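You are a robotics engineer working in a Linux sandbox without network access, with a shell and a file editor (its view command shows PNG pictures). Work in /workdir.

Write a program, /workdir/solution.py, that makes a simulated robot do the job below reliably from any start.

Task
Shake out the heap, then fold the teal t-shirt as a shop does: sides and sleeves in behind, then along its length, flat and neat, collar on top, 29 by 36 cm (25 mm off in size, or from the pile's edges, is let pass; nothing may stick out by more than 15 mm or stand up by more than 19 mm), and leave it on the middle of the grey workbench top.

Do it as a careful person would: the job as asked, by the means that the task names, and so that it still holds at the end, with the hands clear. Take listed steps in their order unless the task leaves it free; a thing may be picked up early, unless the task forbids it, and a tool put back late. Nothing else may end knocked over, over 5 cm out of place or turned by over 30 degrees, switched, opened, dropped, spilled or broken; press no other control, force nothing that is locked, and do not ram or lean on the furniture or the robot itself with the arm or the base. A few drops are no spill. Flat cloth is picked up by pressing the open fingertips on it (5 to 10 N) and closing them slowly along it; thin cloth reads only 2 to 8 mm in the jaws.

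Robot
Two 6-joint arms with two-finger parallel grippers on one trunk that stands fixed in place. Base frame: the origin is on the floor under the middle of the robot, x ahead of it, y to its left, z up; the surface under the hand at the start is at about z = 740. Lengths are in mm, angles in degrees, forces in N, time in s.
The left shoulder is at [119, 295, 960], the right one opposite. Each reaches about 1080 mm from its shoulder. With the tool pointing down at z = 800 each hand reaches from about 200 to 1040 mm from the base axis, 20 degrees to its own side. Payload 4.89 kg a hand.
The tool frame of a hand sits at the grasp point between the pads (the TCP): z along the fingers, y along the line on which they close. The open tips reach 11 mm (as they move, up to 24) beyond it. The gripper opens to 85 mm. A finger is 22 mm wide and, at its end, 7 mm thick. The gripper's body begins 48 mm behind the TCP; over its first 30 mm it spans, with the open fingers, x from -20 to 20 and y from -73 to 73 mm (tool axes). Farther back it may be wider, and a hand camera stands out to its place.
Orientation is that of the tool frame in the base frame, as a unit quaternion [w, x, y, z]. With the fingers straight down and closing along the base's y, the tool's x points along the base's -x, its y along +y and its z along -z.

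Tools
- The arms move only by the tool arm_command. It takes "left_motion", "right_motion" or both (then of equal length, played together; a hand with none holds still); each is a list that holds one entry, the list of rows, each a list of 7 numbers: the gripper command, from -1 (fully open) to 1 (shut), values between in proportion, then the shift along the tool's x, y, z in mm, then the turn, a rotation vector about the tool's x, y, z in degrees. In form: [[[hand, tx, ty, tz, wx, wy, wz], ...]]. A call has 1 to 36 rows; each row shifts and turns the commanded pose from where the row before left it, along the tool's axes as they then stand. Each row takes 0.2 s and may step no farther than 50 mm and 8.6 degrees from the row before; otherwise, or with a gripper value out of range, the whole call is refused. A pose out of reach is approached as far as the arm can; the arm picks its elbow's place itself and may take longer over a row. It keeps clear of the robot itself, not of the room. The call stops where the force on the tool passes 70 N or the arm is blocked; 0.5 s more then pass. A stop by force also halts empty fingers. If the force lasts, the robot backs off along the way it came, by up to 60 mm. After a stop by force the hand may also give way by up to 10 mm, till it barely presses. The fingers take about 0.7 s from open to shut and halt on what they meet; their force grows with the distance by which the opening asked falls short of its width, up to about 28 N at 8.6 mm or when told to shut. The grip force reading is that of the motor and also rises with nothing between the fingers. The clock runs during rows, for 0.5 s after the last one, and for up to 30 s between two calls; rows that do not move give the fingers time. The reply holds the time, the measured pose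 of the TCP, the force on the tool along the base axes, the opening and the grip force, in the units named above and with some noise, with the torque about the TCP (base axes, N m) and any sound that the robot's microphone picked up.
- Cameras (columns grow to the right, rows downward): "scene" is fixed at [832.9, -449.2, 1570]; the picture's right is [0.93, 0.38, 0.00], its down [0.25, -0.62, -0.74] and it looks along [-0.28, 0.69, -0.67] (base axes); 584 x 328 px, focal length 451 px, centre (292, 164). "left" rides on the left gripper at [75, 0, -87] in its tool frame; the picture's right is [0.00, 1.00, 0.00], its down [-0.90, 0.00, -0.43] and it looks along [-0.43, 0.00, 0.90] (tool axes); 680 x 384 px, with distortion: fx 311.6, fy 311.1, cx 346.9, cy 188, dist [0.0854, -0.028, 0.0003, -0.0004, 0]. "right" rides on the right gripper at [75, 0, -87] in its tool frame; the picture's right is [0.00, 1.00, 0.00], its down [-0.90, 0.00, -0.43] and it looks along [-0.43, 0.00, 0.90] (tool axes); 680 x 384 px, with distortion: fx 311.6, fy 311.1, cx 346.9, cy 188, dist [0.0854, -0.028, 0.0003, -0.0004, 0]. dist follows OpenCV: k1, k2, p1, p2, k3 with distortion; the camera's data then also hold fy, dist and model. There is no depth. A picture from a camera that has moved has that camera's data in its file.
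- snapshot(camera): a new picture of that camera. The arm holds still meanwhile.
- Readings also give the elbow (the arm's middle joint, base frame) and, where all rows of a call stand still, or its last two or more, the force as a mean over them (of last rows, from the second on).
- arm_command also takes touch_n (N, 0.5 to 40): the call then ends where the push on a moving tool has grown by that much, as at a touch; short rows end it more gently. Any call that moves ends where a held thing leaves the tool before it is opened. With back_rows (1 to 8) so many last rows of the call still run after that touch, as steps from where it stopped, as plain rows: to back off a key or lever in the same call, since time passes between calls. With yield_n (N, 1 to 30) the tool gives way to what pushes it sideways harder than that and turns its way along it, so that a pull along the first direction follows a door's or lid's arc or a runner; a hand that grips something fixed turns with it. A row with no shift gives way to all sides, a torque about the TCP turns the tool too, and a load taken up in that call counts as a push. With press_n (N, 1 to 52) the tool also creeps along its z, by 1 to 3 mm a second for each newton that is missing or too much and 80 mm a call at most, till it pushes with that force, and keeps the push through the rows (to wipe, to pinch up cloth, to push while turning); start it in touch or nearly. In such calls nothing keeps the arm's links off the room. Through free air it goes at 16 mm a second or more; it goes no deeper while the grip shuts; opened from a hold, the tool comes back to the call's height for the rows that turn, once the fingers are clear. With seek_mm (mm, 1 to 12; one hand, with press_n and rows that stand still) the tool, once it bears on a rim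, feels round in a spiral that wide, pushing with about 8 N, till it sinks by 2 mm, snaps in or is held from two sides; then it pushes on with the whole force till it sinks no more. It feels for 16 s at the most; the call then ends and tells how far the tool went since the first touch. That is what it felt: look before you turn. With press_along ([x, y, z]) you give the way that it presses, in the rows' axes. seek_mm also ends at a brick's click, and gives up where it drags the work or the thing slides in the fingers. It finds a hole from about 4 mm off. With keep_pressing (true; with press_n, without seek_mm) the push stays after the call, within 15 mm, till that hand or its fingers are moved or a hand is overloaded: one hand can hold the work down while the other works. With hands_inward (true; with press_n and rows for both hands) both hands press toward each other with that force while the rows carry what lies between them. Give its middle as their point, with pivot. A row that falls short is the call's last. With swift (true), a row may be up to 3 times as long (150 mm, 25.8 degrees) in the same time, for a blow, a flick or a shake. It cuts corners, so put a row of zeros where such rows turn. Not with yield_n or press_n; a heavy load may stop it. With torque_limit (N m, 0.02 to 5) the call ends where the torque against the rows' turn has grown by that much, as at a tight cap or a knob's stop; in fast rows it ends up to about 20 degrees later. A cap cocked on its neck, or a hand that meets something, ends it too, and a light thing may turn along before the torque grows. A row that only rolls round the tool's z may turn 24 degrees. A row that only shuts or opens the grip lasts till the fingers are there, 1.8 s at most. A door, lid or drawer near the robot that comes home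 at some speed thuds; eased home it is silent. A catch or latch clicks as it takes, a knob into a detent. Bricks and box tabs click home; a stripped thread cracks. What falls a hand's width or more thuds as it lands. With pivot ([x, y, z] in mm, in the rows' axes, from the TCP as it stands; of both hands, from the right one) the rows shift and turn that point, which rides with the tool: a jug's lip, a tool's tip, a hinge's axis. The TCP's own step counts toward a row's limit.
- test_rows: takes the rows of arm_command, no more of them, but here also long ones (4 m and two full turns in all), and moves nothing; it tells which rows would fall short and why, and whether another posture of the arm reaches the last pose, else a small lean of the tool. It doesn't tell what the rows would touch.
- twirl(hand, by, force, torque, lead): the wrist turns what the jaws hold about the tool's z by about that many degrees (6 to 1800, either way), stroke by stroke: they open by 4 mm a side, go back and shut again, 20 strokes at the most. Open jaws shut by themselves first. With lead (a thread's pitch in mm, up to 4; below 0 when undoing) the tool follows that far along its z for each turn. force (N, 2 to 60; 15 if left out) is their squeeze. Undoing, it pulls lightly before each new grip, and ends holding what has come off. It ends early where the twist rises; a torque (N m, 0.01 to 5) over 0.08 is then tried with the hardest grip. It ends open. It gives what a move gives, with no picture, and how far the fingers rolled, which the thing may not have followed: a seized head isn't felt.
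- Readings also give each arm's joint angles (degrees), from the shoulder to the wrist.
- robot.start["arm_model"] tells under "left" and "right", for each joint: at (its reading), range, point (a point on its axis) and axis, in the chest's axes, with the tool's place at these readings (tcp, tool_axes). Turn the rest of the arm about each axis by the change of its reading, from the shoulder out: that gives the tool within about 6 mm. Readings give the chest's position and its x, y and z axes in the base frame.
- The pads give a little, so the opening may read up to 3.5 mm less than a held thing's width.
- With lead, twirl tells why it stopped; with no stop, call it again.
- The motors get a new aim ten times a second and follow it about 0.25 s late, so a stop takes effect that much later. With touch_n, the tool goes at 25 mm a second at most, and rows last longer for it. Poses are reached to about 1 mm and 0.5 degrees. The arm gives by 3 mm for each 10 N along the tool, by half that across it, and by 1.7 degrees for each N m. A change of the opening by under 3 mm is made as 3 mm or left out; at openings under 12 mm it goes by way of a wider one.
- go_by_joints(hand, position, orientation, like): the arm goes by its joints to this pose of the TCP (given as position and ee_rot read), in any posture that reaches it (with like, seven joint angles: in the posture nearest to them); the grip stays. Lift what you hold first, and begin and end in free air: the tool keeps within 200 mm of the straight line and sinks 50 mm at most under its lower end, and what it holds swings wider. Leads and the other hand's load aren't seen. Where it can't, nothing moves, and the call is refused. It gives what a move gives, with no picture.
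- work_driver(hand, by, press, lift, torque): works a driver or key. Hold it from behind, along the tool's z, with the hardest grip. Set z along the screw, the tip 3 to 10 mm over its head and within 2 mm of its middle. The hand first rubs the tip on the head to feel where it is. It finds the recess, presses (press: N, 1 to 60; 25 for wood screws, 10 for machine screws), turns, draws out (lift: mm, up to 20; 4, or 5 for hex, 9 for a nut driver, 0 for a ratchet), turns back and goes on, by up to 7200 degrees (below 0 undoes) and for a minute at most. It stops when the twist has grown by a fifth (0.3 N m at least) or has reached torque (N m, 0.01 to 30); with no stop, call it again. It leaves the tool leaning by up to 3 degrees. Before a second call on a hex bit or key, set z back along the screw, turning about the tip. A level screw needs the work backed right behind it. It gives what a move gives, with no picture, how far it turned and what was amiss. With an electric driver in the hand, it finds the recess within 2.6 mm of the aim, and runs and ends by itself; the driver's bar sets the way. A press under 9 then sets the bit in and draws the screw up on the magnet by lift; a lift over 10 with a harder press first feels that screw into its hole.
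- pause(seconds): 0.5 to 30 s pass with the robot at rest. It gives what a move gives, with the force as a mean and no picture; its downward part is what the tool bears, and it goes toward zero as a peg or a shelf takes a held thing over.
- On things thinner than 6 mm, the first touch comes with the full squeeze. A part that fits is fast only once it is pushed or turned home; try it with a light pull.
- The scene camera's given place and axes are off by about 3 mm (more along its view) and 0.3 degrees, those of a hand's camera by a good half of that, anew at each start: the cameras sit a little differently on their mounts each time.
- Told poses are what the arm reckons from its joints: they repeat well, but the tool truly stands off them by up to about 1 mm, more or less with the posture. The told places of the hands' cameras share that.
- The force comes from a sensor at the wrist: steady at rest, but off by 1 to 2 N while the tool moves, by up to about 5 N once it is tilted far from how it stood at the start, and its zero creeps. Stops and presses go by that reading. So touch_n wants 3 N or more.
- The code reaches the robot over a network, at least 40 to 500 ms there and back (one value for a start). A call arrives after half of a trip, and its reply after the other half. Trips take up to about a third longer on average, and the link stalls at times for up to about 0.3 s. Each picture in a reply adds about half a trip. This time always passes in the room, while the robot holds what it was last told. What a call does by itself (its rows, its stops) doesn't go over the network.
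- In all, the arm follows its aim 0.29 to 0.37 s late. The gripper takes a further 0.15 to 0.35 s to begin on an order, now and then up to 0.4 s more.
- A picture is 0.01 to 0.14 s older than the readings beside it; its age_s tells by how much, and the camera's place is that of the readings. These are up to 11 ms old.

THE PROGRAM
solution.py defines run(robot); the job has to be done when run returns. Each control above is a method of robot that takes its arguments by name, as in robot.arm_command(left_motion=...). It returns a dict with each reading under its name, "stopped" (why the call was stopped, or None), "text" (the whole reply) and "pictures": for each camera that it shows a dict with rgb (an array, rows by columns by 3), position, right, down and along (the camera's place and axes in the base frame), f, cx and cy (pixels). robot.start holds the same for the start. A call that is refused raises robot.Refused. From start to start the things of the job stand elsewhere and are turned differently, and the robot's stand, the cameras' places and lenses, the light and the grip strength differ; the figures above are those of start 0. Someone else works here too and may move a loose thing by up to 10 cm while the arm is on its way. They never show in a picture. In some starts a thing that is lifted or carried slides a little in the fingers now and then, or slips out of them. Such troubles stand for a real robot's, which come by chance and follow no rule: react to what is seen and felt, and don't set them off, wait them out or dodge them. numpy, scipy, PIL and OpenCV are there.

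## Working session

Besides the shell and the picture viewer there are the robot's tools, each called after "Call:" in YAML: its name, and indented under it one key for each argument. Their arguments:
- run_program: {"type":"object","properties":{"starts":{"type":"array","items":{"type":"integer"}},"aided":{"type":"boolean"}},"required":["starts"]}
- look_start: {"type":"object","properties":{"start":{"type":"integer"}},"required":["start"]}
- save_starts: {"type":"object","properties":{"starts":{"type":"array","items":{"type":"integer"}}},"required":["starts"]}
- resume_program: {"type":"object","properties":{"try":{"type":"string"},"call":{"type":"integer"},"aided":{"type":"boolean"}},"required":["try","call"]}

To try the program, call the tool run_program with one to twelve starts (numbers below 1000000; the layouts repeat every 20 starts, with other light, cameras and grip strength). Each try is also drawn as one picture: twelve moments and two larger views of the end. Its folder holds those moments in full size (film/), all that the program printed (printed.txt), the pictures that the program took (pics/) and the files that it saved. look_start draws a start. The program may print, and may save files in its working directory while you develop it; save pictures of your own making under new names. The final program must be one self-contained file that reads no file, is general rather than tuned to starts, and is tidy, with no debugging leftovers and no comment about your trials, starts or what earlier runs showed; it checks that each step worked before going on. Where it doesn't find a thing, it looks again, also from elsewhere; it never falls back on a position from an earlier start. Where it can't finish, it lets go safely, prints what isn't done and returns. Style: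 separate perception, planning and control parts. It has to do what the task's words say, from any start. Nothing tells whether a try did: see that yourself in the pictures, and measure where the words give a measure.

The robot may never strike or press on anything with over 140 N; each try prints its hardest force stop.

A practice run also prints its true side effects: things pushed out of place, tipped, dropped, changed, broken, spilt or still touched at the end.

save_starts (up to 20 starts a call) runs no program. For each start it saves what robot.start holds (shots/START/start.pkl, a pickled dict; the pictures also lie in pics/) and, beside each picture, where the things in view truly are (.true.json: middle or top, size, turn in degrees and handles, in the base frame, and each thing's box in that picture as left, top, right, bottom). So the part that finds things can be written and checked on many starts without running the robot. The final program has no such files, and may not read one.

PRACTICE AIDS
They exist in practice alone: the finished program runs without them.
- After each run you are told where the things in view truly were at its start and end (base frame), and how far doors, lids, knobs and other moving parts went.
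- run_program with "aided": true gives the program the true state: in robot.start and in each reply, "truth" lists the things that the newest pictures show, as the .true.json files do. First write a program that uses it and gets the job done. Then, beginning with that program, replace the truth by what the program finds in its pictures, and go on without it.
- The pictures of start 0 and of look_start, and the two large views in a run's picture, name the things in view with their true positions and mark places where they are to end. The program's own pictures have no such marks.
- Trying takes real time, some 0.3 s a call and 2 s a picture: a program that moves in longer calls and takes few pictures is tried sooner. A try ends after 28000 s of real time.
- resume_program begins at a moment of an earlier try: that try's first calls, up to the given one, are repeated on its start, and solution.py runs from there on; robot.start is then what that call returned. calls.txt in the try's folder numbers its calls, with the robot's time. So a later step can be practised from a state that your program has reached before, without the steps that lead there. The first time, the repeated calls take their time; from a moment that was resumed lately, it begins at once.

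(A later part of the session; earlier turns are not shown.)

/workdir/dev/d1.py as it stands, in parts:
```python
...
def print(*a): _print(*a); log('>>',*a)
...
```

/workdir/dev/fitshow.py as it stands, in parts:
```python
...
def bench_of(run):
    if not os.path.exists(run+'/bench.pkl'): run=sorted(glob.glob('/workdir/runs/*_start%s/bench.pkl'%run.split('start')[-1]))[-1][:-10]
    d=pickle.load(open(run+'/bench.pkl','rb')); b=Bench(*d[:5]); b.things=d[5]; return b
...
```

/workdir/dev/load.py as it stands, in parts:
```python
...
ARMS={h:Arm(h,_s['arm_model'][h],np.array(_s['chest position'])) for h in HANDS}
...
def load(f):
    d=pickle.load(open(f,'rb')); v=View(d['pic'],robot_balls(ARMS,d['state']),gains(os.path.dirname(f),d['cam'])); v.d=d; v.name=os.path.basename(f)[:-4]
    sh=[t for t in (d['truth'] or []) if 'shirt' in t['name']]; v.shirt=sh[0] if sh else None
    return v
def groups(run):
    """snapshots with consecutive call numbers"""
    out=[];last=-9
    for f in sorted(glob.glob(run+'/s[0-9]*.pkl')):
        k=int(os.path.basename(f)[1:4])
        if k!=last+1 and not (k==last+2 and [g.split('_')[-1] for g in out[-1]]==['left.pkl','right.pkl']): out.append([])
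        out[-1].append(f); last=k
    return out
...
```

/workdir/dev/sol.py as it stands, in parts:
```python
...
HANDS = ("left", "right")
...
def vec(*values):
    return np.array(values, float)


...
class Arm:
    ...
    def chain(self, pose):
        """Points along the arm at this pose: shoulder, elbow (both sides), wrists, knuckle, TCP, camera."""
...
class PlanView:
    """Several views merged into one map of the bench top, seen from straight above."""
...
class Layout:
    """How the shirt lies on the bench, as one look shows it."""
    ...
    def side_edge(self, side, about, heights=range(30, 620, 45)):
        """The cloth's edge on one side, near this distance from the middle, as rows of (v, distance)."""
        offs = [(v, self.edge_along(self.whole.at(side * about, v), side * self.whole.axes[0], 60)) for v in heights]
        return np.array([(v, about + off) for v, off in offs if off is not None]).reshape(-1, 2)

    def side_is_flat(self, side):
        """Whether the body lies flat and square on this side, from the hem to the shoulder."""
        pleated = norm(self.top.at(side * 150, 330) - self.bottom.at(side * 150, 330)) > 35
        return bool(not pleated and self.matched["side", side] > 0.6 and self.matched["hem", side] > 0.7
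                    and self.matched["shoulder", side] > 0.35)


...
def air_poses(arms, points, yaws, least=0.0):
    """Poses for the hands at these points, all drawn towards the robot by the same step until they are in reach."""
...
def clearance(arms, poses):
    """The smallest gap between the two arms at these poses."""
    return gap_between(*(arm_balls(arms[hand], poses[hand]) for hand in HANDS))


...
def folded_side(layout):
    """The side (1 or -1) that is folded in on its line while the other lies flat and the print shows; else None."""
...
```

View /tmp/p.png

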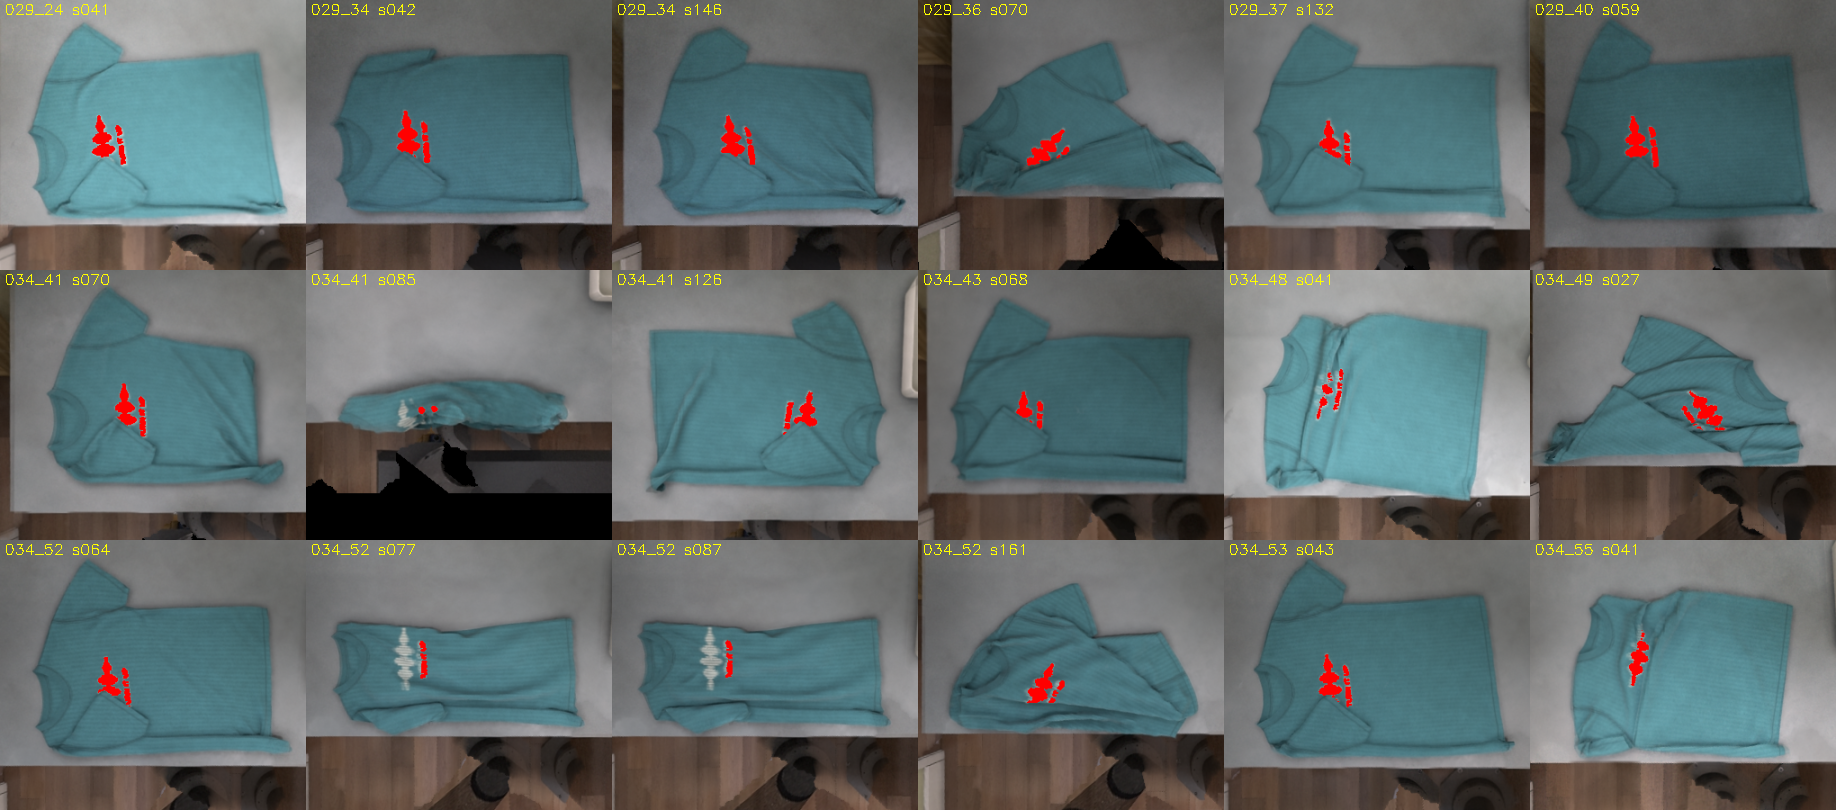

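```bash
cd /workdir/dev; awk '/#70 snap/,/#100 /' ../runs/034_start41/log.txt | cut -c1-260; head -12 ../runs/034_start41/log.txt | grep bench; python fitshow.py /tmp/p.png 5 0.95 '034_start41:+' | cut -c1-200
```

```text
  #70 snap left oc [[384, 117, 744], [631, 254, 741], [857, 620, 744], [488, 592, 754]] neck [497, 748, 742] open 0.68 top 776
  #71 snap right oc [[384, 117, 744], [631, 254, 741], [857, 620, 744], [488, 592, 754]] neck [497, 748, 742] open 0.68 top 776
  #72 [2818 +1] t=159.9 (+1.3, 2 rows) {'swift': True} L [461, 610, 1286] F[-2.5, -1.3, -0.9] w45.6 g0 R [462, 201, 1285] F[2.1, 0.9, -0.1] w45.6 g0 
  #73 snap left oc [[384, 117, 744], [631, 254, 741], [857, 620, 744], [488, 592, 754]] neck [497, 748, 742] open 0.68 top 776
  #74 snap right oc [[384, 117, 744], [631, 254, 741], [857, 620, 744], [488, 592, 754]] neck [497, 748, 742] open 0.68 top 776
  #75 snap scene oc [[384, 117, 744], [631, 254, 741], [857, 620, 744], [488, 592, 754]] neck [497, 748, 742] open 0.68 top 776
LOOK share 0.68 score 996 rival 567 angle 90 print 3425 hem 0.4/0.9 side 0.0/0.7 cuff 0.0/1.0 shoulder 0.2/1.0 neck 1.0/1.0
>> Folding the first side in behind
HOLD False True {'left': [125.0, 628.0], 'right': [96.0, 124.0]} face up True [110. 485.] [724.  26.]
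pinch {'left': [625.0, 716.0, 762.0, -0.0, 0.0, 91.0], 'right': [599.0, 212.0, 762.0, -0.0, 0.0, 93.0]}
  #76 [2834 +12] t=163.1 (+3.2, 7 rows) {'swift': True} L [628, 714, 766] F[0.0, -0.4, 0.6] w45.6 g0 R [602, 212, 769] F[1.2, -0.5, 6.3] w45.6 g1 
  #77 [2851 +16] t=164.2 (+1.1, 2 rows) {'press_n': 7} L [628, 714, 764] F[-0.9, -1.1, 7.2] w45.6 g0 R [602, 212, 769] F[1.5, -1.1, 7.2] w45.6 g0 
  #78 [2969 +118] t=171.0 (+6.8, 6 rows) {'press_n': 7} L [628, 715, 767] F[0.5, 0.5, 4.5] w3.6 g9 R [602, 212, 771] F[0.4, 0.3, 4.3] w3.2 g38 
  #79 [3012 +43] t=173.3 (+2.3, 3 rows)  L [628, 715, 767] F[-0.5, -0.5, 4.3] w3.2 g30 
  #80 [3078 +66] t=176.3 (+3.0, 7 rows) {'swift': True} L [460, 636, 1322] F[-1.0, -1.5, -0.7] w3.2 g31 R [460, 135, 1322] F[1.5, 0.3, -0.4] w3.2 g38 
  #81 [3111 +33] t=178.6 (+2.3, 16 rows) {'touch_n': 4.5} L [460, 668, 1323] F[-0.9, -5.3, -0.5] w3.2 g30 R [461, 103, 1322] F[1.2, 4.1, -0.6] w3.2 g38 stopped in row 9 (right hand): the force on the tool changed by as much as was asked; the commanded pose now
  #82 [3158 +47] t=181.4 (+2.8, 18 rows) {'swift': True} L [254, 663, 1264] F[0.0, -2.0, -0.1] w3.2 g30 R [254, 116, 1274] F[0.8, 2.1, 0.0] w3.2 g38  left hand out of reach, approached as far as the arm can: row 8 (row 8: the arm would meet the other arm; shor
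  #83 [3230 +72] t=184.3 (+2.9, 8 rows)  L [255, 664, 1383] F[0.0, 0.3, -0.1] w35.1 g0 R [255, 117, 1394] F[0.6, 0.7, -0.4] w35.1 g0 
  #84 [3232 +2] t=187.1 (+2.8, 5 rows) {'swift': True} L [422, 610, 1298] F[-0.8, -0.3, -0.1] w45.2 g0 R [422, 199, 1296] F[1.3, 1.0, -0.5] w45.2 g0 
  #85 snap left oc [[235, 65, 706], [321, 30, 747], [295, 517, 770], [284, 523, 741]] neck [222, 611, 720] open 0.22 top 817
  #86 snap right oc [[235, 65, 706], [321, 30, 747], [295, 517, 770], [284, 523, 741]] neck [222, 611, 720] open 0.22 top 817
  #87 [3236 +1] t=188.4 (+1.3, 2 rows) {'swift': True} L [461, 611, 1286] F[-2.0, -1.7, -1.2] w45.2 g0 R [460, 201, 1287] F[2.0, 0.9, 0.5] w45.2 g0 
  #88 snap left oc [[235, 65, 706], [321, 30, 747], [295, 517, 770], [284, 523, 741]] neck [222, 611, 720] open 0.22 top 817
  #89 snap right oc [[235, 65, 706], [321, 30, 747], [295, 517, 770], [284, 523, 741]] neck [222, 611, 720] open 0.22 top 817
  #90 snap scene oc [[235, 65, 706], [321, 30, 747], [295, 517, 770], [284, 523, 741]] neck [222, 611, 720] open 0.22 top 817
LOOK share 0.17 score 389 rival 372 angle 279 print 275 hem 0.2/0.0 side 1.0/0.0 cuff 0.0/0.0 shoulder 0.3/0.0 neck 0.0/0.0
>> Shaking the shirt out
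pinch {'left': [270.0, 643.0, 764.0, 9.0, -18.0, 117.0]}
  #91 [3254 +12] t=191.3 (+2.9, 6 rows) {'swift': True} L [274, 641, 768] F[-0.4, -1.1, 3.6] w45.2 g1 R [450, -256, 1147] F[0.3, 0.7, 0.3] w45.2 g0 
  #92 [3365 +111] t=198.7 (+7.4, 6 rows) {'press_n': 7} L [273, 642, 771] F[0.0, -0.1, 4.2] w4.4 g38 
  #93 [3452 +87] t=204.3 (+5.6, 20 rows) {'swift': True} L [551, 183, 1638] F[-2.2, -2.3, -3.6] w4.0 g38 R [477, -154, 1165] F[1.7, -0.8, 1.1] w45.2 g0 
  #94 snap right oc [[541, 117, 972], [637, 77, 1005], [599, 157, 1515], [625, 136, 1359]] neck [564, 197, 1572] open 0.07 top 1639
  #95 [3487 +33] t=208.2 (+3.9, 11 rows) {'swift': True} L [552, 701, 1039] F[-0.6, -0.7, -1.0] w4.0 g38 R [504, 128, 1048] F[0.8, 0.8, -0.6] w45.2 g0 
  #96 [3512 +25] t=212.1 (+3.9, 8 rows)  L [540, 696, 1156] F[0.0, -0.7, 0.1] w35.1 g0 
  #97 snap right oc [[530, 210, 742], [659, 198, 748], [601, 674, 758], [613, 635, 752]] neck [533, 789, 746] open 0.32 top 807
pinch {'left': [577.0, 206.0, 762.0, -0.0, 0.0, 91.0]}
  #98 [3535 +19] t=215.3 (+3.2, 7 rows) {'swift': True} L [576, 207, 768] F[-0.5, 1.4, 8.4] w45.6 g2 R [450, -257, 1149] F[1.3, 0.6, 0.3] w45.2 g0 
  #99 [3617 +82] t=222.0 (+6.7, 6 rows) {'press_n': 7} L [577, 208, 769] F[1.3, -0.2, 4.8] w7.6 g17 
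  #100 [3695 +79] t=227.3 (+5.3, 18 rows) {'swift': True} L [556, 180, 1637] F[-2.3, -2.5, -3.4] w6.8 g16 R [477, -154, 1164] F[2.3, -0.5, 0.9] w45.2 g0 
bench [ 243. 1044. -347.  869.] -7.5
034_41 s026 sh 0.25 sc 481/466 ang -8 pr 0 hem 0.7/0.9 side 0.3/1.0 cuff 0.0/0.0 shou 0.0/0.0 neck 0.0/0.0 flat [] folded None hold None top 803.0 t 0.2
034_41 s055 sh 0.57 sc 645/266 ang 34 pr 0 hem 0.0/0.4 side 0.0/1.0 cuff 0.0/1.0 shou 0.8/1.0 neck 0.8/0.9 flat [] folded None hold (False, False) top 773.0 t 0.2
034_41 s070 sh 0.68 sc 995/549 ang 90 pr 3425 hem 0.4/0.9 side 0.0/0.7 cuff 0.0/1.0 shou 0.2/1.0 neck 1.0/1.0 flat [] folded None hold (False, True) top 776.0 t 0.3
034_41 s085 sh 0.17 sc 390/372 ang 279 pr 281 hem 0.2/0.0 side 1.0/0.0 cuff 0.0/0.0 shou 0.3/0.0 neck 0.0/0.0 flat [] folded None hold None top 817.0 t 0.1
034_41 s111 sh 0.58 sc 1030/430 ang 310 pr 0 hem 0.5/0.0 side 1.0/0.0 cuff 1.0/0.0 shou 1.0/0.4 neck 1.0/1.0 flat [] folded None hold (False, False) top 793.0 t 0.2
034_41 s126 sh 0.77 sc 1325/702 ang 264 pr 2781 hem 1.0/0.7 side 1.0/0.0 cuff 0.9/0.0 shou 0.9/0.2 neck 1.0/1.0 flat [-1] folded None hold (False, True) top 801.0 t 0.3
034_41 s140 sh 0.73 sc 1651/915 ang 269 pr 4831 hem 0.5/1.0 side 0.0/1.0 cuff 0.0/0.9 shou 0.2/1.0 neck 1.0/1.0 flat [1] folded None hold (True, True) top 762.0 t 0.3
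034_41 s155 sh 0.74 sc 1608/894 ang 270 pr 5462 hem 1.0/0.6 side 1.0/0.0 cuff 1.0/0.0 shou 1.0/0.2 neck 1.0/1.0 flat [-1] folded 1 hold (False, True) top 767.0 t 0.3
034_41 s167 sh 0.53 sc 852/575 ang 270 pr 4344 hem 1.0/0.2 side 1.0/0.0 cuff 0.0/0.0 shou 0.3/0.0 neck 0.9/0.0 flat [] folded None hold (False, True) top 763.0 t 0.2
034_41 s180 sh 0.27 sc 582/573 ang 151 pr 4169 hem 0.0/0.0 side 0.2/0.0 cuff 0.7/0.0 shou 1.0/0.0 neck 0.5/0.0 flat [] folded None hold None top 777.0 t 0.2
```

View /tmp/p.png

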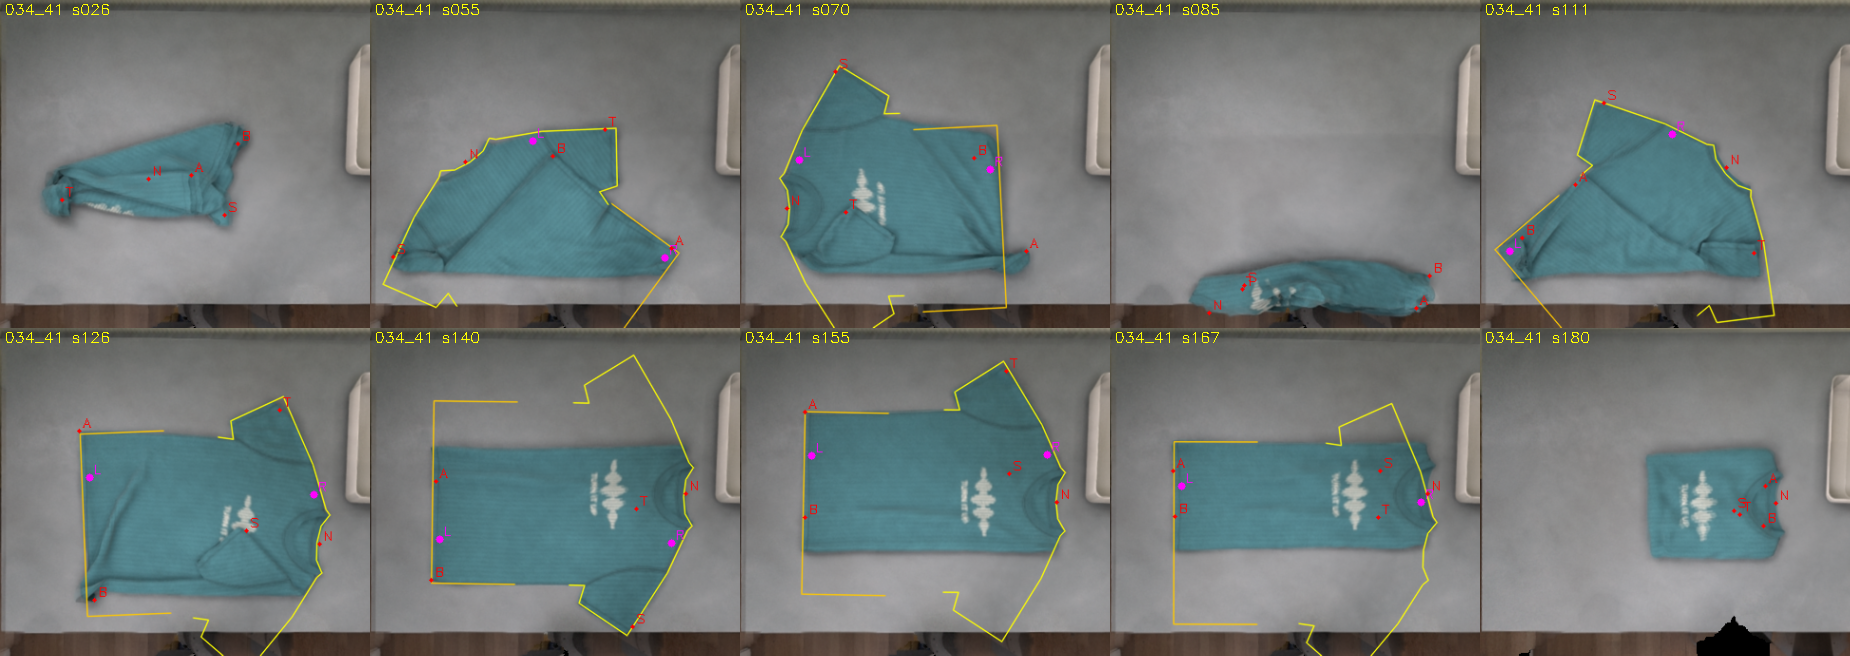

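```bash
cd /workdir/dev; grep -h '#82 ' ../runs/034_start41/log.txt | cut -c150-; echo; grep -H 'out of reach\|blocked\|would meet\|left the tool\|thud' ../runs/034_*/log.txt ../runs/029_*/log.txt ../runs/028_*/log.txt | cut -c9-700; sed -n 1,135p parts/a_geometry.py
```

```text
 left hand out of reach, approached as far as the arm can: row 8 (row 8: the arm would meet the other arm; short by 31.0 mm and 0.0 degrees) right hand out of reach, approached as far as the arm can: row 8 (row 8: the arm would meet the other arm; short by 42.0 mm and 0.0 degrees)

034_start41/log.txt:  #82 [3158 +47] t=181.4 (+2.8, 18 rows) {'swift': True} L [254, 663, 1264] F[0.0, -2.0, -0.1] w3.2 g30 R [254, 116, 1274] F[0.8, 2.1, 0.0] w3.2 g38  left hand out of reach, approached as far as the arm can: row 8 (row 8: the arm would meet the other arm; short by 31.0 mm and 0.0 degrees) right hand out of reach, approached as far as the arm can: row 8 (row 8: the arm would meet the other arm; short by 42.0 mm and 0.0 degrees)
028_start11/log.txt:  #101 [2581 +27] t=273.0 (+3.0, 16 rows) {'touch_n': 4.5} L [480, 688, 1420] F[-0.5, 0.3, 0.5] w0.0 g0 R [483, -25, 1420] F[-0.3, 0.9, -2.1] w2.1 g27 stopped in row 12 (left hand): the held thing left the tool; the commanded pose is now the measured one
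from collections import namedtuple
from itertools import islice, product

import cv2
import numpy as np
from scipy import ndimage, spatial
from scipy.spatial.transform import Rotation
from scipy.stats import theilslopes

HANDS = ("left", "right")
OPEN, WIDE_PINCH, NARROW_PINCH, SHUT = 85.0, 65.0, 45.0, 0.0
CAMERA_AT = np.array([75.0, 0.0, -87.0])
CAMERA_PITCH = 25.5


# =============================================================================
# Geometry and kinematics
# =============================================================================
# A pose is [x, y, z, lean_x, lean_y, yaw]: the TCP, the horizontal way in which
# the fingers lean from straight down (its length is the angle) and the turn
# about the vertical. At yaw 0 the jaws close along y, camera towards the robot.

def vec(*values):
    return np.array(values, float)


def norm(v):
    return float(np.linalg.norm(v))


def unit(v):
    return np.asarray(v, float) / max(norm(v), 1e-9)


def heading(degrees):
    return vec(np.cos(np.radians(degrees)), np.sin(np.radians(degrees)))


def bearing(v):
    return float(np.degrees(np.arctan2(v[1], v[0])))


def wrap(angle, period=360.0):
    return (angle + period / 2) % period - period / 2


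def left_of(v):
    return vec(-v[1], v[0])


def cross(a, b):
    return vec(a[1] * b[2] - a[2] * b[1], a[2] * b[0] - a[0] * b[2], a[0] * b[1] - a[1] * b[0])


def turn(rotvec_degrees):
    return cv2.Rodrigues(np.radians(np.asarray(rotvec_degrees, float)))[0]


def tool_axes(pose):
    return turn([pose[4], -pose[3], 0]) @ turn([0, 0, pose[5]]) @ np.diag([-1.0, 1.0, -1.0])


def lean_and_yaw(axes):
    z = axes[:, 2]
    lean = unit(z[:2]) * np.degrees(np.arccos(np.clip(-z[2], -1, 1)))
    upright = turn([lean[1], -lean[0], 0]).T @ axes
    return lean, bearing(-upright[:2, 0])


def tip_depth(opening):
    """How far the fingertips reach beyond the TCP at this opening."""
    return float(np.sqrt(57.15 ** 2 - (opening / 2 - 5.4) ** 2) - 32.9)


class Arm:
    """The kinematics of one arm, from the robot's own model of it."""

    def __init__(self, hand, model, chest):
        self.side = 1.0 if hand == "left" else -1.0
        self.at = np.array(model["at"], float)
        self.points = np.array(model["point"], float) + chest
        self.axes = np.array(model["axis"], float)
        self.tcp = np.array(model["tcp"], float) + chest
        self.base = self.points[0]
        p, across = self.points, self.axes[1]
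        self.upper, self.fore = norm(cross(p[3] - p[1], across)), norm(cross(p[4] - p[3], across))
        self.span = self.upper + self.fore
        self.offset = abs((p[5] - p[0]) @ across)
        self.wrist = abs((p[6] - p[5]) @ self.axes[5])
        self.tool = norm(self.tcp - p[5] - self.axes[5] * ((p[6] - p[5]) @ self.axes[5]))

    def azimuth(self, point):
        """The bearing of the arm's plane when its wrist stands over this point."""
        d = np.asarray(point[:2]) - self.base[:2]
        return bearing(d) + self.side * np.degrees(np.arcsin(min(1.0, self.offset / norm(d))))

    def links(self, pose):
        """The two wrist centres and the roll joint's angle at this pose."""
        axes = tool_axes(pose)
        outer = pose[:3] - self.tool * axes[:, 2]
        azimuth = self.azimuth(outer)
        across = vec(*heading(azimuth + 90), 0)
        forward = unit(cross(axes[:, 2], across))
        inner = outer - self.wrist * forward + self.side * self.offset * across
        roll = np.degrees(np.arctan2(axes[:, 0] @ cross(axes[:, 2], forward), -axes[:, 0] @ forward))
        return inner, outer, roll + 360 * round((pose[5] - azimuth - roll) / 360), abs(axes[:, 2] @ across)

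    def reaches(self, pose, spare=12.0):
        inner, outer, roll, skew = self.links(pose)
        return (215 < norm(inner - self.base) < self.span - spare and abs(roll) < 171 and skew < 0.93
                and norm((outer - self.base)[:2]) > 290)

    def chain(self, pose):
        """Points along the arm at this pose: shoulder, elbow (both sides), wrists, knuckle, TCP, camera."""
        inner, outer = self.links(pose)[:2]
        axes, across = tool_axes(pose), vec(*heading(self.azimuth(outer) + 90), 0)
        far = min(norm(inner - self.base), self.span - 1)
        ahead = unit(inner - self.base)
        along = (far ** 2 + self.upper ** 2 - self.fore ** 2) / (2 * far)
        elbow = self.base + ahead * along + cross(ahead, across) * np.sqrt(max(self.upper ** 2 - along ** 2, 0))
        aside = -self.side * self.offset * across
        return np.array([self.base + aside, elbow + aside, elbow, inner, inner + aside, outer,
                         pose[:3] - 70 * axes[:, 2], pose[:3] + axes @ CAMERA_AT])

    def skeleton(self, angles):
        """Points along the arm, from its base to the TCP, at these joint angles."""
        points, axes = np.vstack([self.points, self.tcp]), self.axes.copy()
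        for i, change in enumerate(np.array(angles) - self.at):
            rotation = turn(axes[i] * change)
            points[i + 1:] = (points[i + 1:] - points[i]) @ rotation.T + points[i]
            axes[i + 1:] = axes[i + 1:] @ rotation.T
        across = axes[1]
        elbow = points[3] + across * ((points[1] - points[3]) @ across)
        knuckle = points[5] + axes[5] * ((points[6] - points[5]) @ axes[5])
        return np.array([points[0], points[1], elbow, points[3], points[4], points[5], knuckle, points[7]])
```

```bash
cd /workdir/dev; cat > t33.py <<'E'
from load import *
def at(x,h,yl,yr,lean=0): return air_poses(ARMS,{'left':vec(x,yl,740+h),'right':vec(x,yr,740+h)},{'left':91,'right':93},lean)
for yl,yr in ((663,116),(670,40),(700,60),(790,150),(720,110),(600,100),(620,10)):
    print(yl,yr,[(x,[int(clearance(ARMS,at(x,h,yl,yr))) for h in (545,450,300)]) for x in (255,280,305,330,360,400)])
p=at(255,525,663,116)
for h in HANDS: print(p[h].round(),ARMS[h].chain(p[h]).round())
E
python t33.py; for f in ../runs/0{28,29,34}_*/log.txt; do grep -A14 'HOLD False.*face up True\|HOLD True.*face up False' $f | grep -A1 touch_n | grep -v touch_n | grep '#' | cut -c1-140 | sed "s/^/$(echo $f | cut -c9-19) $(grep '^bench' $f | cut -c7-12)/"; done
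```

```text
663 116 [(255, [-2, -16, -11]), (280, [29, 20, 26]), (305, [61, 56, 60]), (330, [92, 90, 92]), (360, [126, 126, 126]), (400, [167, 164, 164])]
670 40 [(255, [62, 41, 43]), (280, [87, 71, 77]), (305, [114, 102, 111]), (330, [142, 133, 141]), (360, [174, 168, 174]), (400, [213, 210, 214])]
700 60 [(255, [62, 40, 49]), (280, [84, 66, 78]), (305, [108, 95, 106]), (330, [133, 123, 133]), (360, [163, 156, 164]), (400, [201, 197, 202])]
790 150 [(255, [43, 23, 42]), (280, [59, 42, 58]), (305, [78, 63, 77]), (330, [98, 86, 97]), (360, [123, 114, 120]), (400, [156, 149, 151])]
720 110 [(255, [30, 10, 26]), (280, [52, 36, 50]), (305, [77, 65, 76]), (330, [102, 93, 102]), (360, [132, 126, 132]), (400, [169, 166, 169])]
600 100 [(255, [18, 10, 13]), (280, [47, 45, 44]), (305, [78, 78, 72]), (330, [112, 112, 106]), (360, [149, 147, 139]), (400, [190, 182, 177])]
620 10 [(255, [79, 59, 55]), (280, [97, 83, 82]), (305, [129, 120, 123]), (330, [160, 155, 159]), (360, [195, 193, 194]), (400, [236, 231, 231])]
[ 255.  663. 1265.    0.    0.   91.] [[ 190.  389.  960.]
 [ 150.  217. 1347.]
 [  19.  248. 1347.]
 [ 102.  596. 1507.]
 [ 232.  566. 1507.]
 [ 255.  663. 1507.]
 [ 255.  663. 1335.]
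 [ 256.  588. 1352.]]
[ 255.  116. 1265.    0.    0.   93.] [[ -52. -346.  960.]
 [  -5. -275. 1377.]
 [ 107. -349. 1377.]
 [ 311.  -41. 1507.]
 [ 200.   33. 1507.]
 [ 255.  116. 1507.]
 [ 255.  116. 1335.]
 [ 259.   41. 1352.]]
028_start11 [ 395.  #171 [3885 +45] t=463.7 (+5.0, 17 rows) {'swift': True} L [798, 712, 776] F[-0.3, -3.4, 0.7] w3.1 g27 R [799, 96, 779] F[-0.5, 2.6, -0.7] 
028_start11 [ 395.  #184 [4145 +31] t=500.0 (+4.8, 16 rows) {'swift': True} L [760, 797, 775] F[-0.3, -3.0, 1.9] w2.3 g27 R [764, 47, 779] F[-0.6, 2.3, -1.6] 
028_start13 [ 440.  #48 [1334 +68] t=132.9 (+5.3, 17 rows) {'swift': True} L [836, 668, 774] F[-0.7, -2.4, 0.3] w3.3 g41 R [840, 19, 777] F[-1.5, 2.2, 0.4] w4
028_start14 [ 394.  #45 [1029 +49] t=109.2 (+5.5, 18 rows) {'swift': True} L [826, 780, 775] F[-0.5, -3.9, 0.4] w3.7 g22 R [822, 144, 774] F[-1.5, 2.6, 0.7] w
028_start17 [ 398.  #72 [1882 +43] t=193.9 (+5.0, 18 rows) {'swift': True} L [840, 731, 775] F[-0.5, -3.3, 1.0] w3.6 g34 R [839, 100, 780] F[-0.2, 3.5, 0.2] w
028_start17 [ 398.  #95 [2434 +81] t=254.6 (+5.3, 18 rows) {'swift': True} L [834, 723, 776] F[-0.3, -2.9, 0.7] w4.0 g34 R [835, 103, 778] F[-0.1, 3.0, 0.7] w
028_start17 [ 398.  #119 [2943 +40] t=323.2 (+5.0, 18 rows) {'swift': True} L [836, 729, 772] F[-0.3, -2.6, 1.4] w4.0 g33 R [839, 98, 778] F[0.1, 3.5, 0.3] w3
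028_start17 [ 398.  #142 [3416 +46] t=386.9 (+5.1, 18 rows) {'swift': True} L [837, 720, 775] F[-0.5, -1.5, 0.9] w5.2 g5 R [841, 94, 777] F[0.3, 2.1, -0.1] w4
028_start19 [ 284.  #36 [ 929 +48] t=93.9 (+4.7, 18 rows) {'swift': True} L [736, 720, 775] F[-1.3, -2.8, 1.2] w4.6 g4 R [740, 69, 777] F[-0.3, 2.4, -0.2] w2.
029_start24 [ 440.  #53 [1384 +75] t=120.5 (+5.0, 18 rows) {'swift': True} L [870, 704, 776] F[-1.2, -2.7, 0.2] w3.5 g23 R [869, 76, 777] F[-0.1, 3.4, 0.7] w3
029_start31 [ 392.  #66 [1798 +49] t=143.7 (+4.6, 17 rows) {'swift': True} L [789, 685, 777] F[-0.5, -1.5, 0.7] w3.6 g39 R [790, 51, 779] F[-1.1, 1.9, 2.3] w3
029_start34 [ 400.  #54 [1556 +74] t=121.1 (+5.5, 18 rows) {'swift': True} L [843, 773, 774] F[-1.3, -3.9, 1.1] w3.2 g27 R [843, 135, 777] F[-0.7, 5.0, 1.0] w
029_start36 [ 342.  #82 [2306 +103] t=211.3 (+5.7, 22 rows) {'swift': True} L [793, 742, 776] F[-0.6, -3.5, -0.3] w3.2 g28 R [791, 121, 776] F[-1.0, 4.4, 0.0]
029_start37 [ 396.  #42 [1318 +83] t=102.7 (+4.7, 17 rows) {'swift': True} L [782, 793, 774] F[-0.9, -2.2, -0.1] w5.9 g21 R [781, 105, 778] F[-0.7, 3.3, 0.0] 
029_start37 [ 396.  #71 [1847 +46] t=164.4 (+4.6, 17 rows) {'swift': True} L [793, 721, 774] F[-0.1, -2.4, 0.5] w3.2 g22 R [798, 75, 781] F[-0.5, 2.3, 0.1] w3
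029_start37 [ 396.  #144 [3230 +57] t=326.9 (+4.8, 17 rows) {'swift': True} L [793, 695, 774] F[-1.0, -2.0, -0.4] w3.6 g21 R [798, 52, 781] F[-0.1, 2.2, -0.5]
029_start40 [ 244.  #70 [1794 +46] t=154.0 (+4.9, 18 rows) {'swift': True} L [723, 742, 777] F[-0.3, -3.4, -0.3] w3.3 g30 R [726, 103, 778] F[-0.9, 1.8, 0.4] 
034_start41 [ 243.  #82 [3158 +47] t=181.4 (+2.8, 18 rows) {'swift': True} L [254, 663, 1264] F[0.0, -2.0, -0.1] w3.2 g30 R [254, 116, 1274] F[0.8, 2.1, 0.0] 
034_start41 [ 243.  #137 [4477 +74] t=306.9 (+5.7, 18 rows) {'swift': True} L [714, 692, 776] F[-0.9, -1.3, 1.1] w3.6 g38 R [718, 55, 778] F[0.4, 2.5, -0.2] w
034_start42 [ 298.  #150 [5381 +55] t=394.9 (+5.0, 17 rows) {'swift': True} L [706, 667, 776] F[0.0, -3.2, 0.4] w3.2 g37 R [711, 8, 780] F[-0.9, 2.7, -0.1] w3
034_start43 [ 394.  #79 [3433 +70] t=206.2 (+5.0, 17 rows) {'swift': True} L [782, 694, 774] F[-1.4, -2.1, 0.8] w3.7 g32 R [784, 62, 777] F[-0.8, 1.4, 0.0] w3
034_start45 [ 390.  #39 [1744 +112] t=94.2 (+4.8, 18 rows) {'swift': True} L [800, 525, 776] F[-0.3, -2.6, 0.3] w3.3 g34 R [803, -118, 776] F[0.0, 2.8, 0.0] w
034_start46 [ 294.  #43 [1905 +83] t=122.9 (+5.0, 18 rows) {'swift': True} L [736, 780, 777] F[-1.1, -2.4, 0.7] w3.6 g24 R [738, 135, 777] F[0.0, 2.7, -0.5] w
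034_start46 [ 294.  #72 [2667 +93] t=185.5 (+5.1, 18 rows) {'swift': True} L [724, 746, 776] F[-0.8, -1.8, 0.9] w3.6 g24 R [727, 107, 778] F[-0.3, 3.4, -0.1] 
034_start47 [ 347.  #40 [1573 +117] t=96.5 (+5.0, 18 rows) {'swift': True} L [753, 620, 775] F[-0.4, -3.2, -0.7] w3.7 g25 R [758, -35, 780] F[-1.3, 3.3, -0.4]
034_start47 [ 347.  #55 [2009 +90] t=126.8 (+5.0, 18 rows) {'swift': True} L [732, 632, 774] F[-0.5, -2.4, -1.0] w4.1 g25 R [739, 7, 779] F[-1.5, 2.8, -0.3] w
034_start48 [ 439.  #67 [2611 +105] t=181.8 (+5.7, 18 rows) {'swift': True} L [869, 726, 773] F[-1.1, -3.0, 0.7] w3.2 g28 R [871, 90, 779] F[-0.6, 2.9, -0.2] 
034_start49 [ 388.  #40 [1856 +99] t=102.3 (+5.1, 18 rows) {'swift': True} L [796, 716, 774] F[-0.1, -3.3, 0.1] w3.1 g32 R [794, 95, 777] F[-0.8, 3.2, 1.4] w3
034_start50 [ 390.  #40 [1726 +110] t=104.1 (+5.2, 18 rows) {'swift': True} L [792, 621, 773] F[-0.3, -2.4, 0.0] w3.6 g30 R [800, -29, 779] F[-0.2, 2.9, -0.3]
034_start50 [ 390.  #55 [2172 +86] t=138.8 (+5.2, 18 rows) {'swift': True} L [780, 656, 776] F[-0.2, -1.4, -0.3] w3.1 g31 R [780, 10, 778] F[-0.5, 2.3, 0.4] w
034_start53 [ 448.  #56 [2140 +65] t=141.5 (+5.0, 16 rows) {'swift': True} L [846, 661, 774] F[-1.2, -3.2, 0.7] w3.4 g21 R [850, 6, 781] F[-0.5, 3.3, 0.7] w3.
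034_start55 [ 438.  #67 [2434 +91] t=152.6 (+5.6, 18 rows) {'swift': True} L [869, 720, 774] F[-1.3, -3.0, 0.4] w3.2 g26 R [871, 89, 778] F[-0.8, 2.3, -0.1] wsed: -e expression #1, char 17: unknown option to 's'
```

```bash
cd /workdir/dev; for r in ../runs/028_* ../runs/029_* ../runs/034_*; do echo -n "$(basename $r): "; grep -h '^>> [A-Z]\|LOOK' $r/log.txt | awk '/LOOK/{printf "%s%s ",$3,($5>560&&$5-$7>180)?"k":""} /^>> Shak/{printf "SH "} /^>> Spread/{printf "TIPS "} /^>> Laying/{printf "LAY "} /first side/{printf "F1 "} /second side/{printf "F2 "} /^>> Folding along/{printf "HALF "} /did not/{printf "! "} END{print ""}'; done; cat > t34.py <<'E'
from fitshow import *
ims=[];lab=[]
for run in sorted(glob.glob('/workdir/runs/034_*')+glob.glob('/workdir/runs/029_*')):
    b=bench_of(run); L=open(run+'/log.txt').read().split('\n'); last=None; prev={}
    for l in L:
        if l.startswith('>> '): last=l
        if ' snap ' in l: prev[int(l.split('#')[1].split()[0])]=last
    for fs in [x for x in groups(run) if len(x)>=5]:
        k=int(os.path.basename(fs[0])[1:4])
        if 'first side' not in (prev.get(k) or ''): continue
        l=Layout(PlanView([load(f) for f in fs],745),b)
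        fl=[s for s in(-1,1) if l.side_is_flat(s)]; out=[]
        for s in(-1,1):
            e=l.side_edge(s,141)
            if len(e)>5: out.append((s,len(e),np.polyval(np.polyfit(*e.T,1),[0,640]).round().tolist()))
        print(run[-11:],k,'flat',fl,out,'folded',folded_side(l))
E
python t34.py
```

```text
028_start11: SH 0.26 SH 0.61k LAY 0.81k F1 ! 0.19 SH ! 0.21 SH 0.43 TIPS 0.51 TIPS ! 0.51 TIPS 0.71k LAY 0.73k F1 0.60 
028_start13: SH 0.54k LAY 0.85k F1 0.73k F2 0.54k HALF 0.28 
028_start14: SH 0.53k LAY 0.79k LAY 0.79k F1 0.73k F2 0.54k HALF 0.27 
028_start17: SH 0.57k TIPS 0.71k LAY 0.78k LAY 0.74k LAY 0.76k F1 0.71k LAY 0.76k F1 0.72k LAY 0.76k F1 0.71k LAY 0.76k 
028_start19: SH 0.66k LAY 0.83k F1 0.77k F2 0.53k HALF 0.28 
028_start4: SH 0.36 TIPS 0.79k LAY 0.84k F1 0.75k F2 0.52k HALF 0.27 
029_start24: SH 0.61k LAY 0.84k LAY 0.78k F1 0.74k F2 0.53k HALF 0.27 
029_start31: SH 0.66k TIPS 0.76k LAY 0.85k F1 0.71k F1 0.73k F2 0.53k HALF 0.27 
029_start34: SH 0.52k LAY 0.80k LAY 0.79k F1 0.74k F2 0.53k HALF ! 0.49k SH ! 0.50k SH 0.57k LAY 0.71k 
029_start36: SH 0.77k LAY 0.79 SH 0.51k LAY 0.84k F1 0.72k F2 0.51k HALF 0.27 
029_start37: SH 0.57k LAY 0.72k LAY 0.80k F1 0.71k F2 0.52k HALF ! 0.47k SH 0.56k LAY 0.80k F1 0.73k 
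029_start40: SH ! 0.13 SH 0.61k LAY 0.83k F1 0.74k F2 0.52k HALF 0.27 
034_start41: SH ! 0.25 SH 0.57k LAY 0.68k F1 0.17 SH 0.58k LAY 0.77k F1 0.73k F1 0.74k F2 0.53k HALF 0.27 
034_start42: SH 0.33 TIPS 0.50k TIPS 0.51k TIPS 0.51k SH 0.26 SH 0.39 TIPS 0.82k F1 0.69k F1 0.73k F2 0.52k 
034_start43: SH 0.30 SH 0.50k LAY 0.75k F1 0.72k F2 0.51k HALF 0.28 
034_start45: SH 0.60k LAY 0.79k F1 0.73k F2 0.51k HALF 0.28 
034_start46: SH 0.60k LAY 0.80k F1 0.72k F1 0.73k F2 0.51k HALF 0.27 
034_start47: SH 0.62k LAY 0.79k F1 0.70k F2 0.50k HALF 0.26 
034_start48: SH 0.49 TIPS 0.77k F1 0.71k LAY 0.81k F1 0.73k F2 0.53k HALF 0.29 
034_start49: SH 0.48k LAY 0.75k F1 0.74k F2 0.51k HALF 0.27 
034_start50: SH 0.59k LAY 0.78k F1 0.69k F1 0.74k F2 0.53k HALF 0.27 
034_start52: SH 0.69k SH 0.64k LAY 0.78k F2 0.50k SH ! 0.51 SH 0.70k LAY 0.78 SH 0.55 TIPS 0.70 SH 0.32 
034_start53: SH 0.59k LAY 0.83k F1 0.72k F2 0.51k HALF 0.28 
034_start55: SH 0.43 TIPS 0.71k F1 0.67k LAY 0.81k F1 0.72k F2 0.52k HALF 0.28 
029_start24 70 flat [1] [(-1, 14, [116.0, 138.0])] folded -1
029_start31 69 flat [1] [(-1, 14, [125.0, 114.0])] folded None
029_start31 84 flat [-1] [(1, 14, [125.0, 122.0])] folded 1
029_start34 72 flat [1] [(-1, 14, [127.0, 135.0])] folded -1
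029_start36 99 flat [1] [(-1, 14, [123.0, 125.0])] folded -1
029_start37 74 flat [1] [(-1, 14, [117.0, 132.0])] folded -1
029_start37 147 flat [-1] [(1, 14, [143.0, 133.0])] folded 1
029_start40 73 flat [-1] [(1, 14, [130.0, 129.0])] folded 1
034_start41 85 flat [] [] folded None
034_start41 140 flat [1] [(-1, 14, [114.0, 129.0])] folded None
034_start41 155 flat [-1] [(1, 14, [126.0, 130.0])] folded 1
034_start42 153 flat [-1] [(1, 14, [128.0, 95.0])] folded None
034_start42 168 flat [1] [(-1, 14, [115.0, 137.0])] folded -1
034_start43 82 flat [-1] [(1, 14, [123.0, 151.0])] folded 1
034_start45 57 flat [1] [(-1, 14, [130.0, 125.0])] folded -1
034_start46 60 flat [1] [(-1, 14, [129.0, 114.0])] folded None
034_start46 75 flat [-1] [(1, 14, [118.0, 135.0])] folded 1
034_start47 58 flat [-1] [(1, 14, [119.0, 125.0])] folded 1
034_start48 55 flat [1] [(-1, 14, [108.0, 119.0])] folded None
034_start48 85 flat [1] [(-1, 14, [120.0, 122.0])] folded -1
034_start49 58 flat [-1] [(1, 14, [134.0, 134.0])] folded 1
034_start50 58 flat [-1] [(1, 14, [89.0, 134.0])] folded None
034_start50 73 flat [1] [(-1, 14, [137.0, 121.0])] folded -1
034_start53 59 flat [-1] [(1, 14, [128.0, 133.0])] folded 1
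034_start55 56 flat [1] [(-1, 11, [66.0, 130.0])] folded None
034_start55 85 flat [1] [(-1, 14, [115.0, 124.0])] folded -1
```

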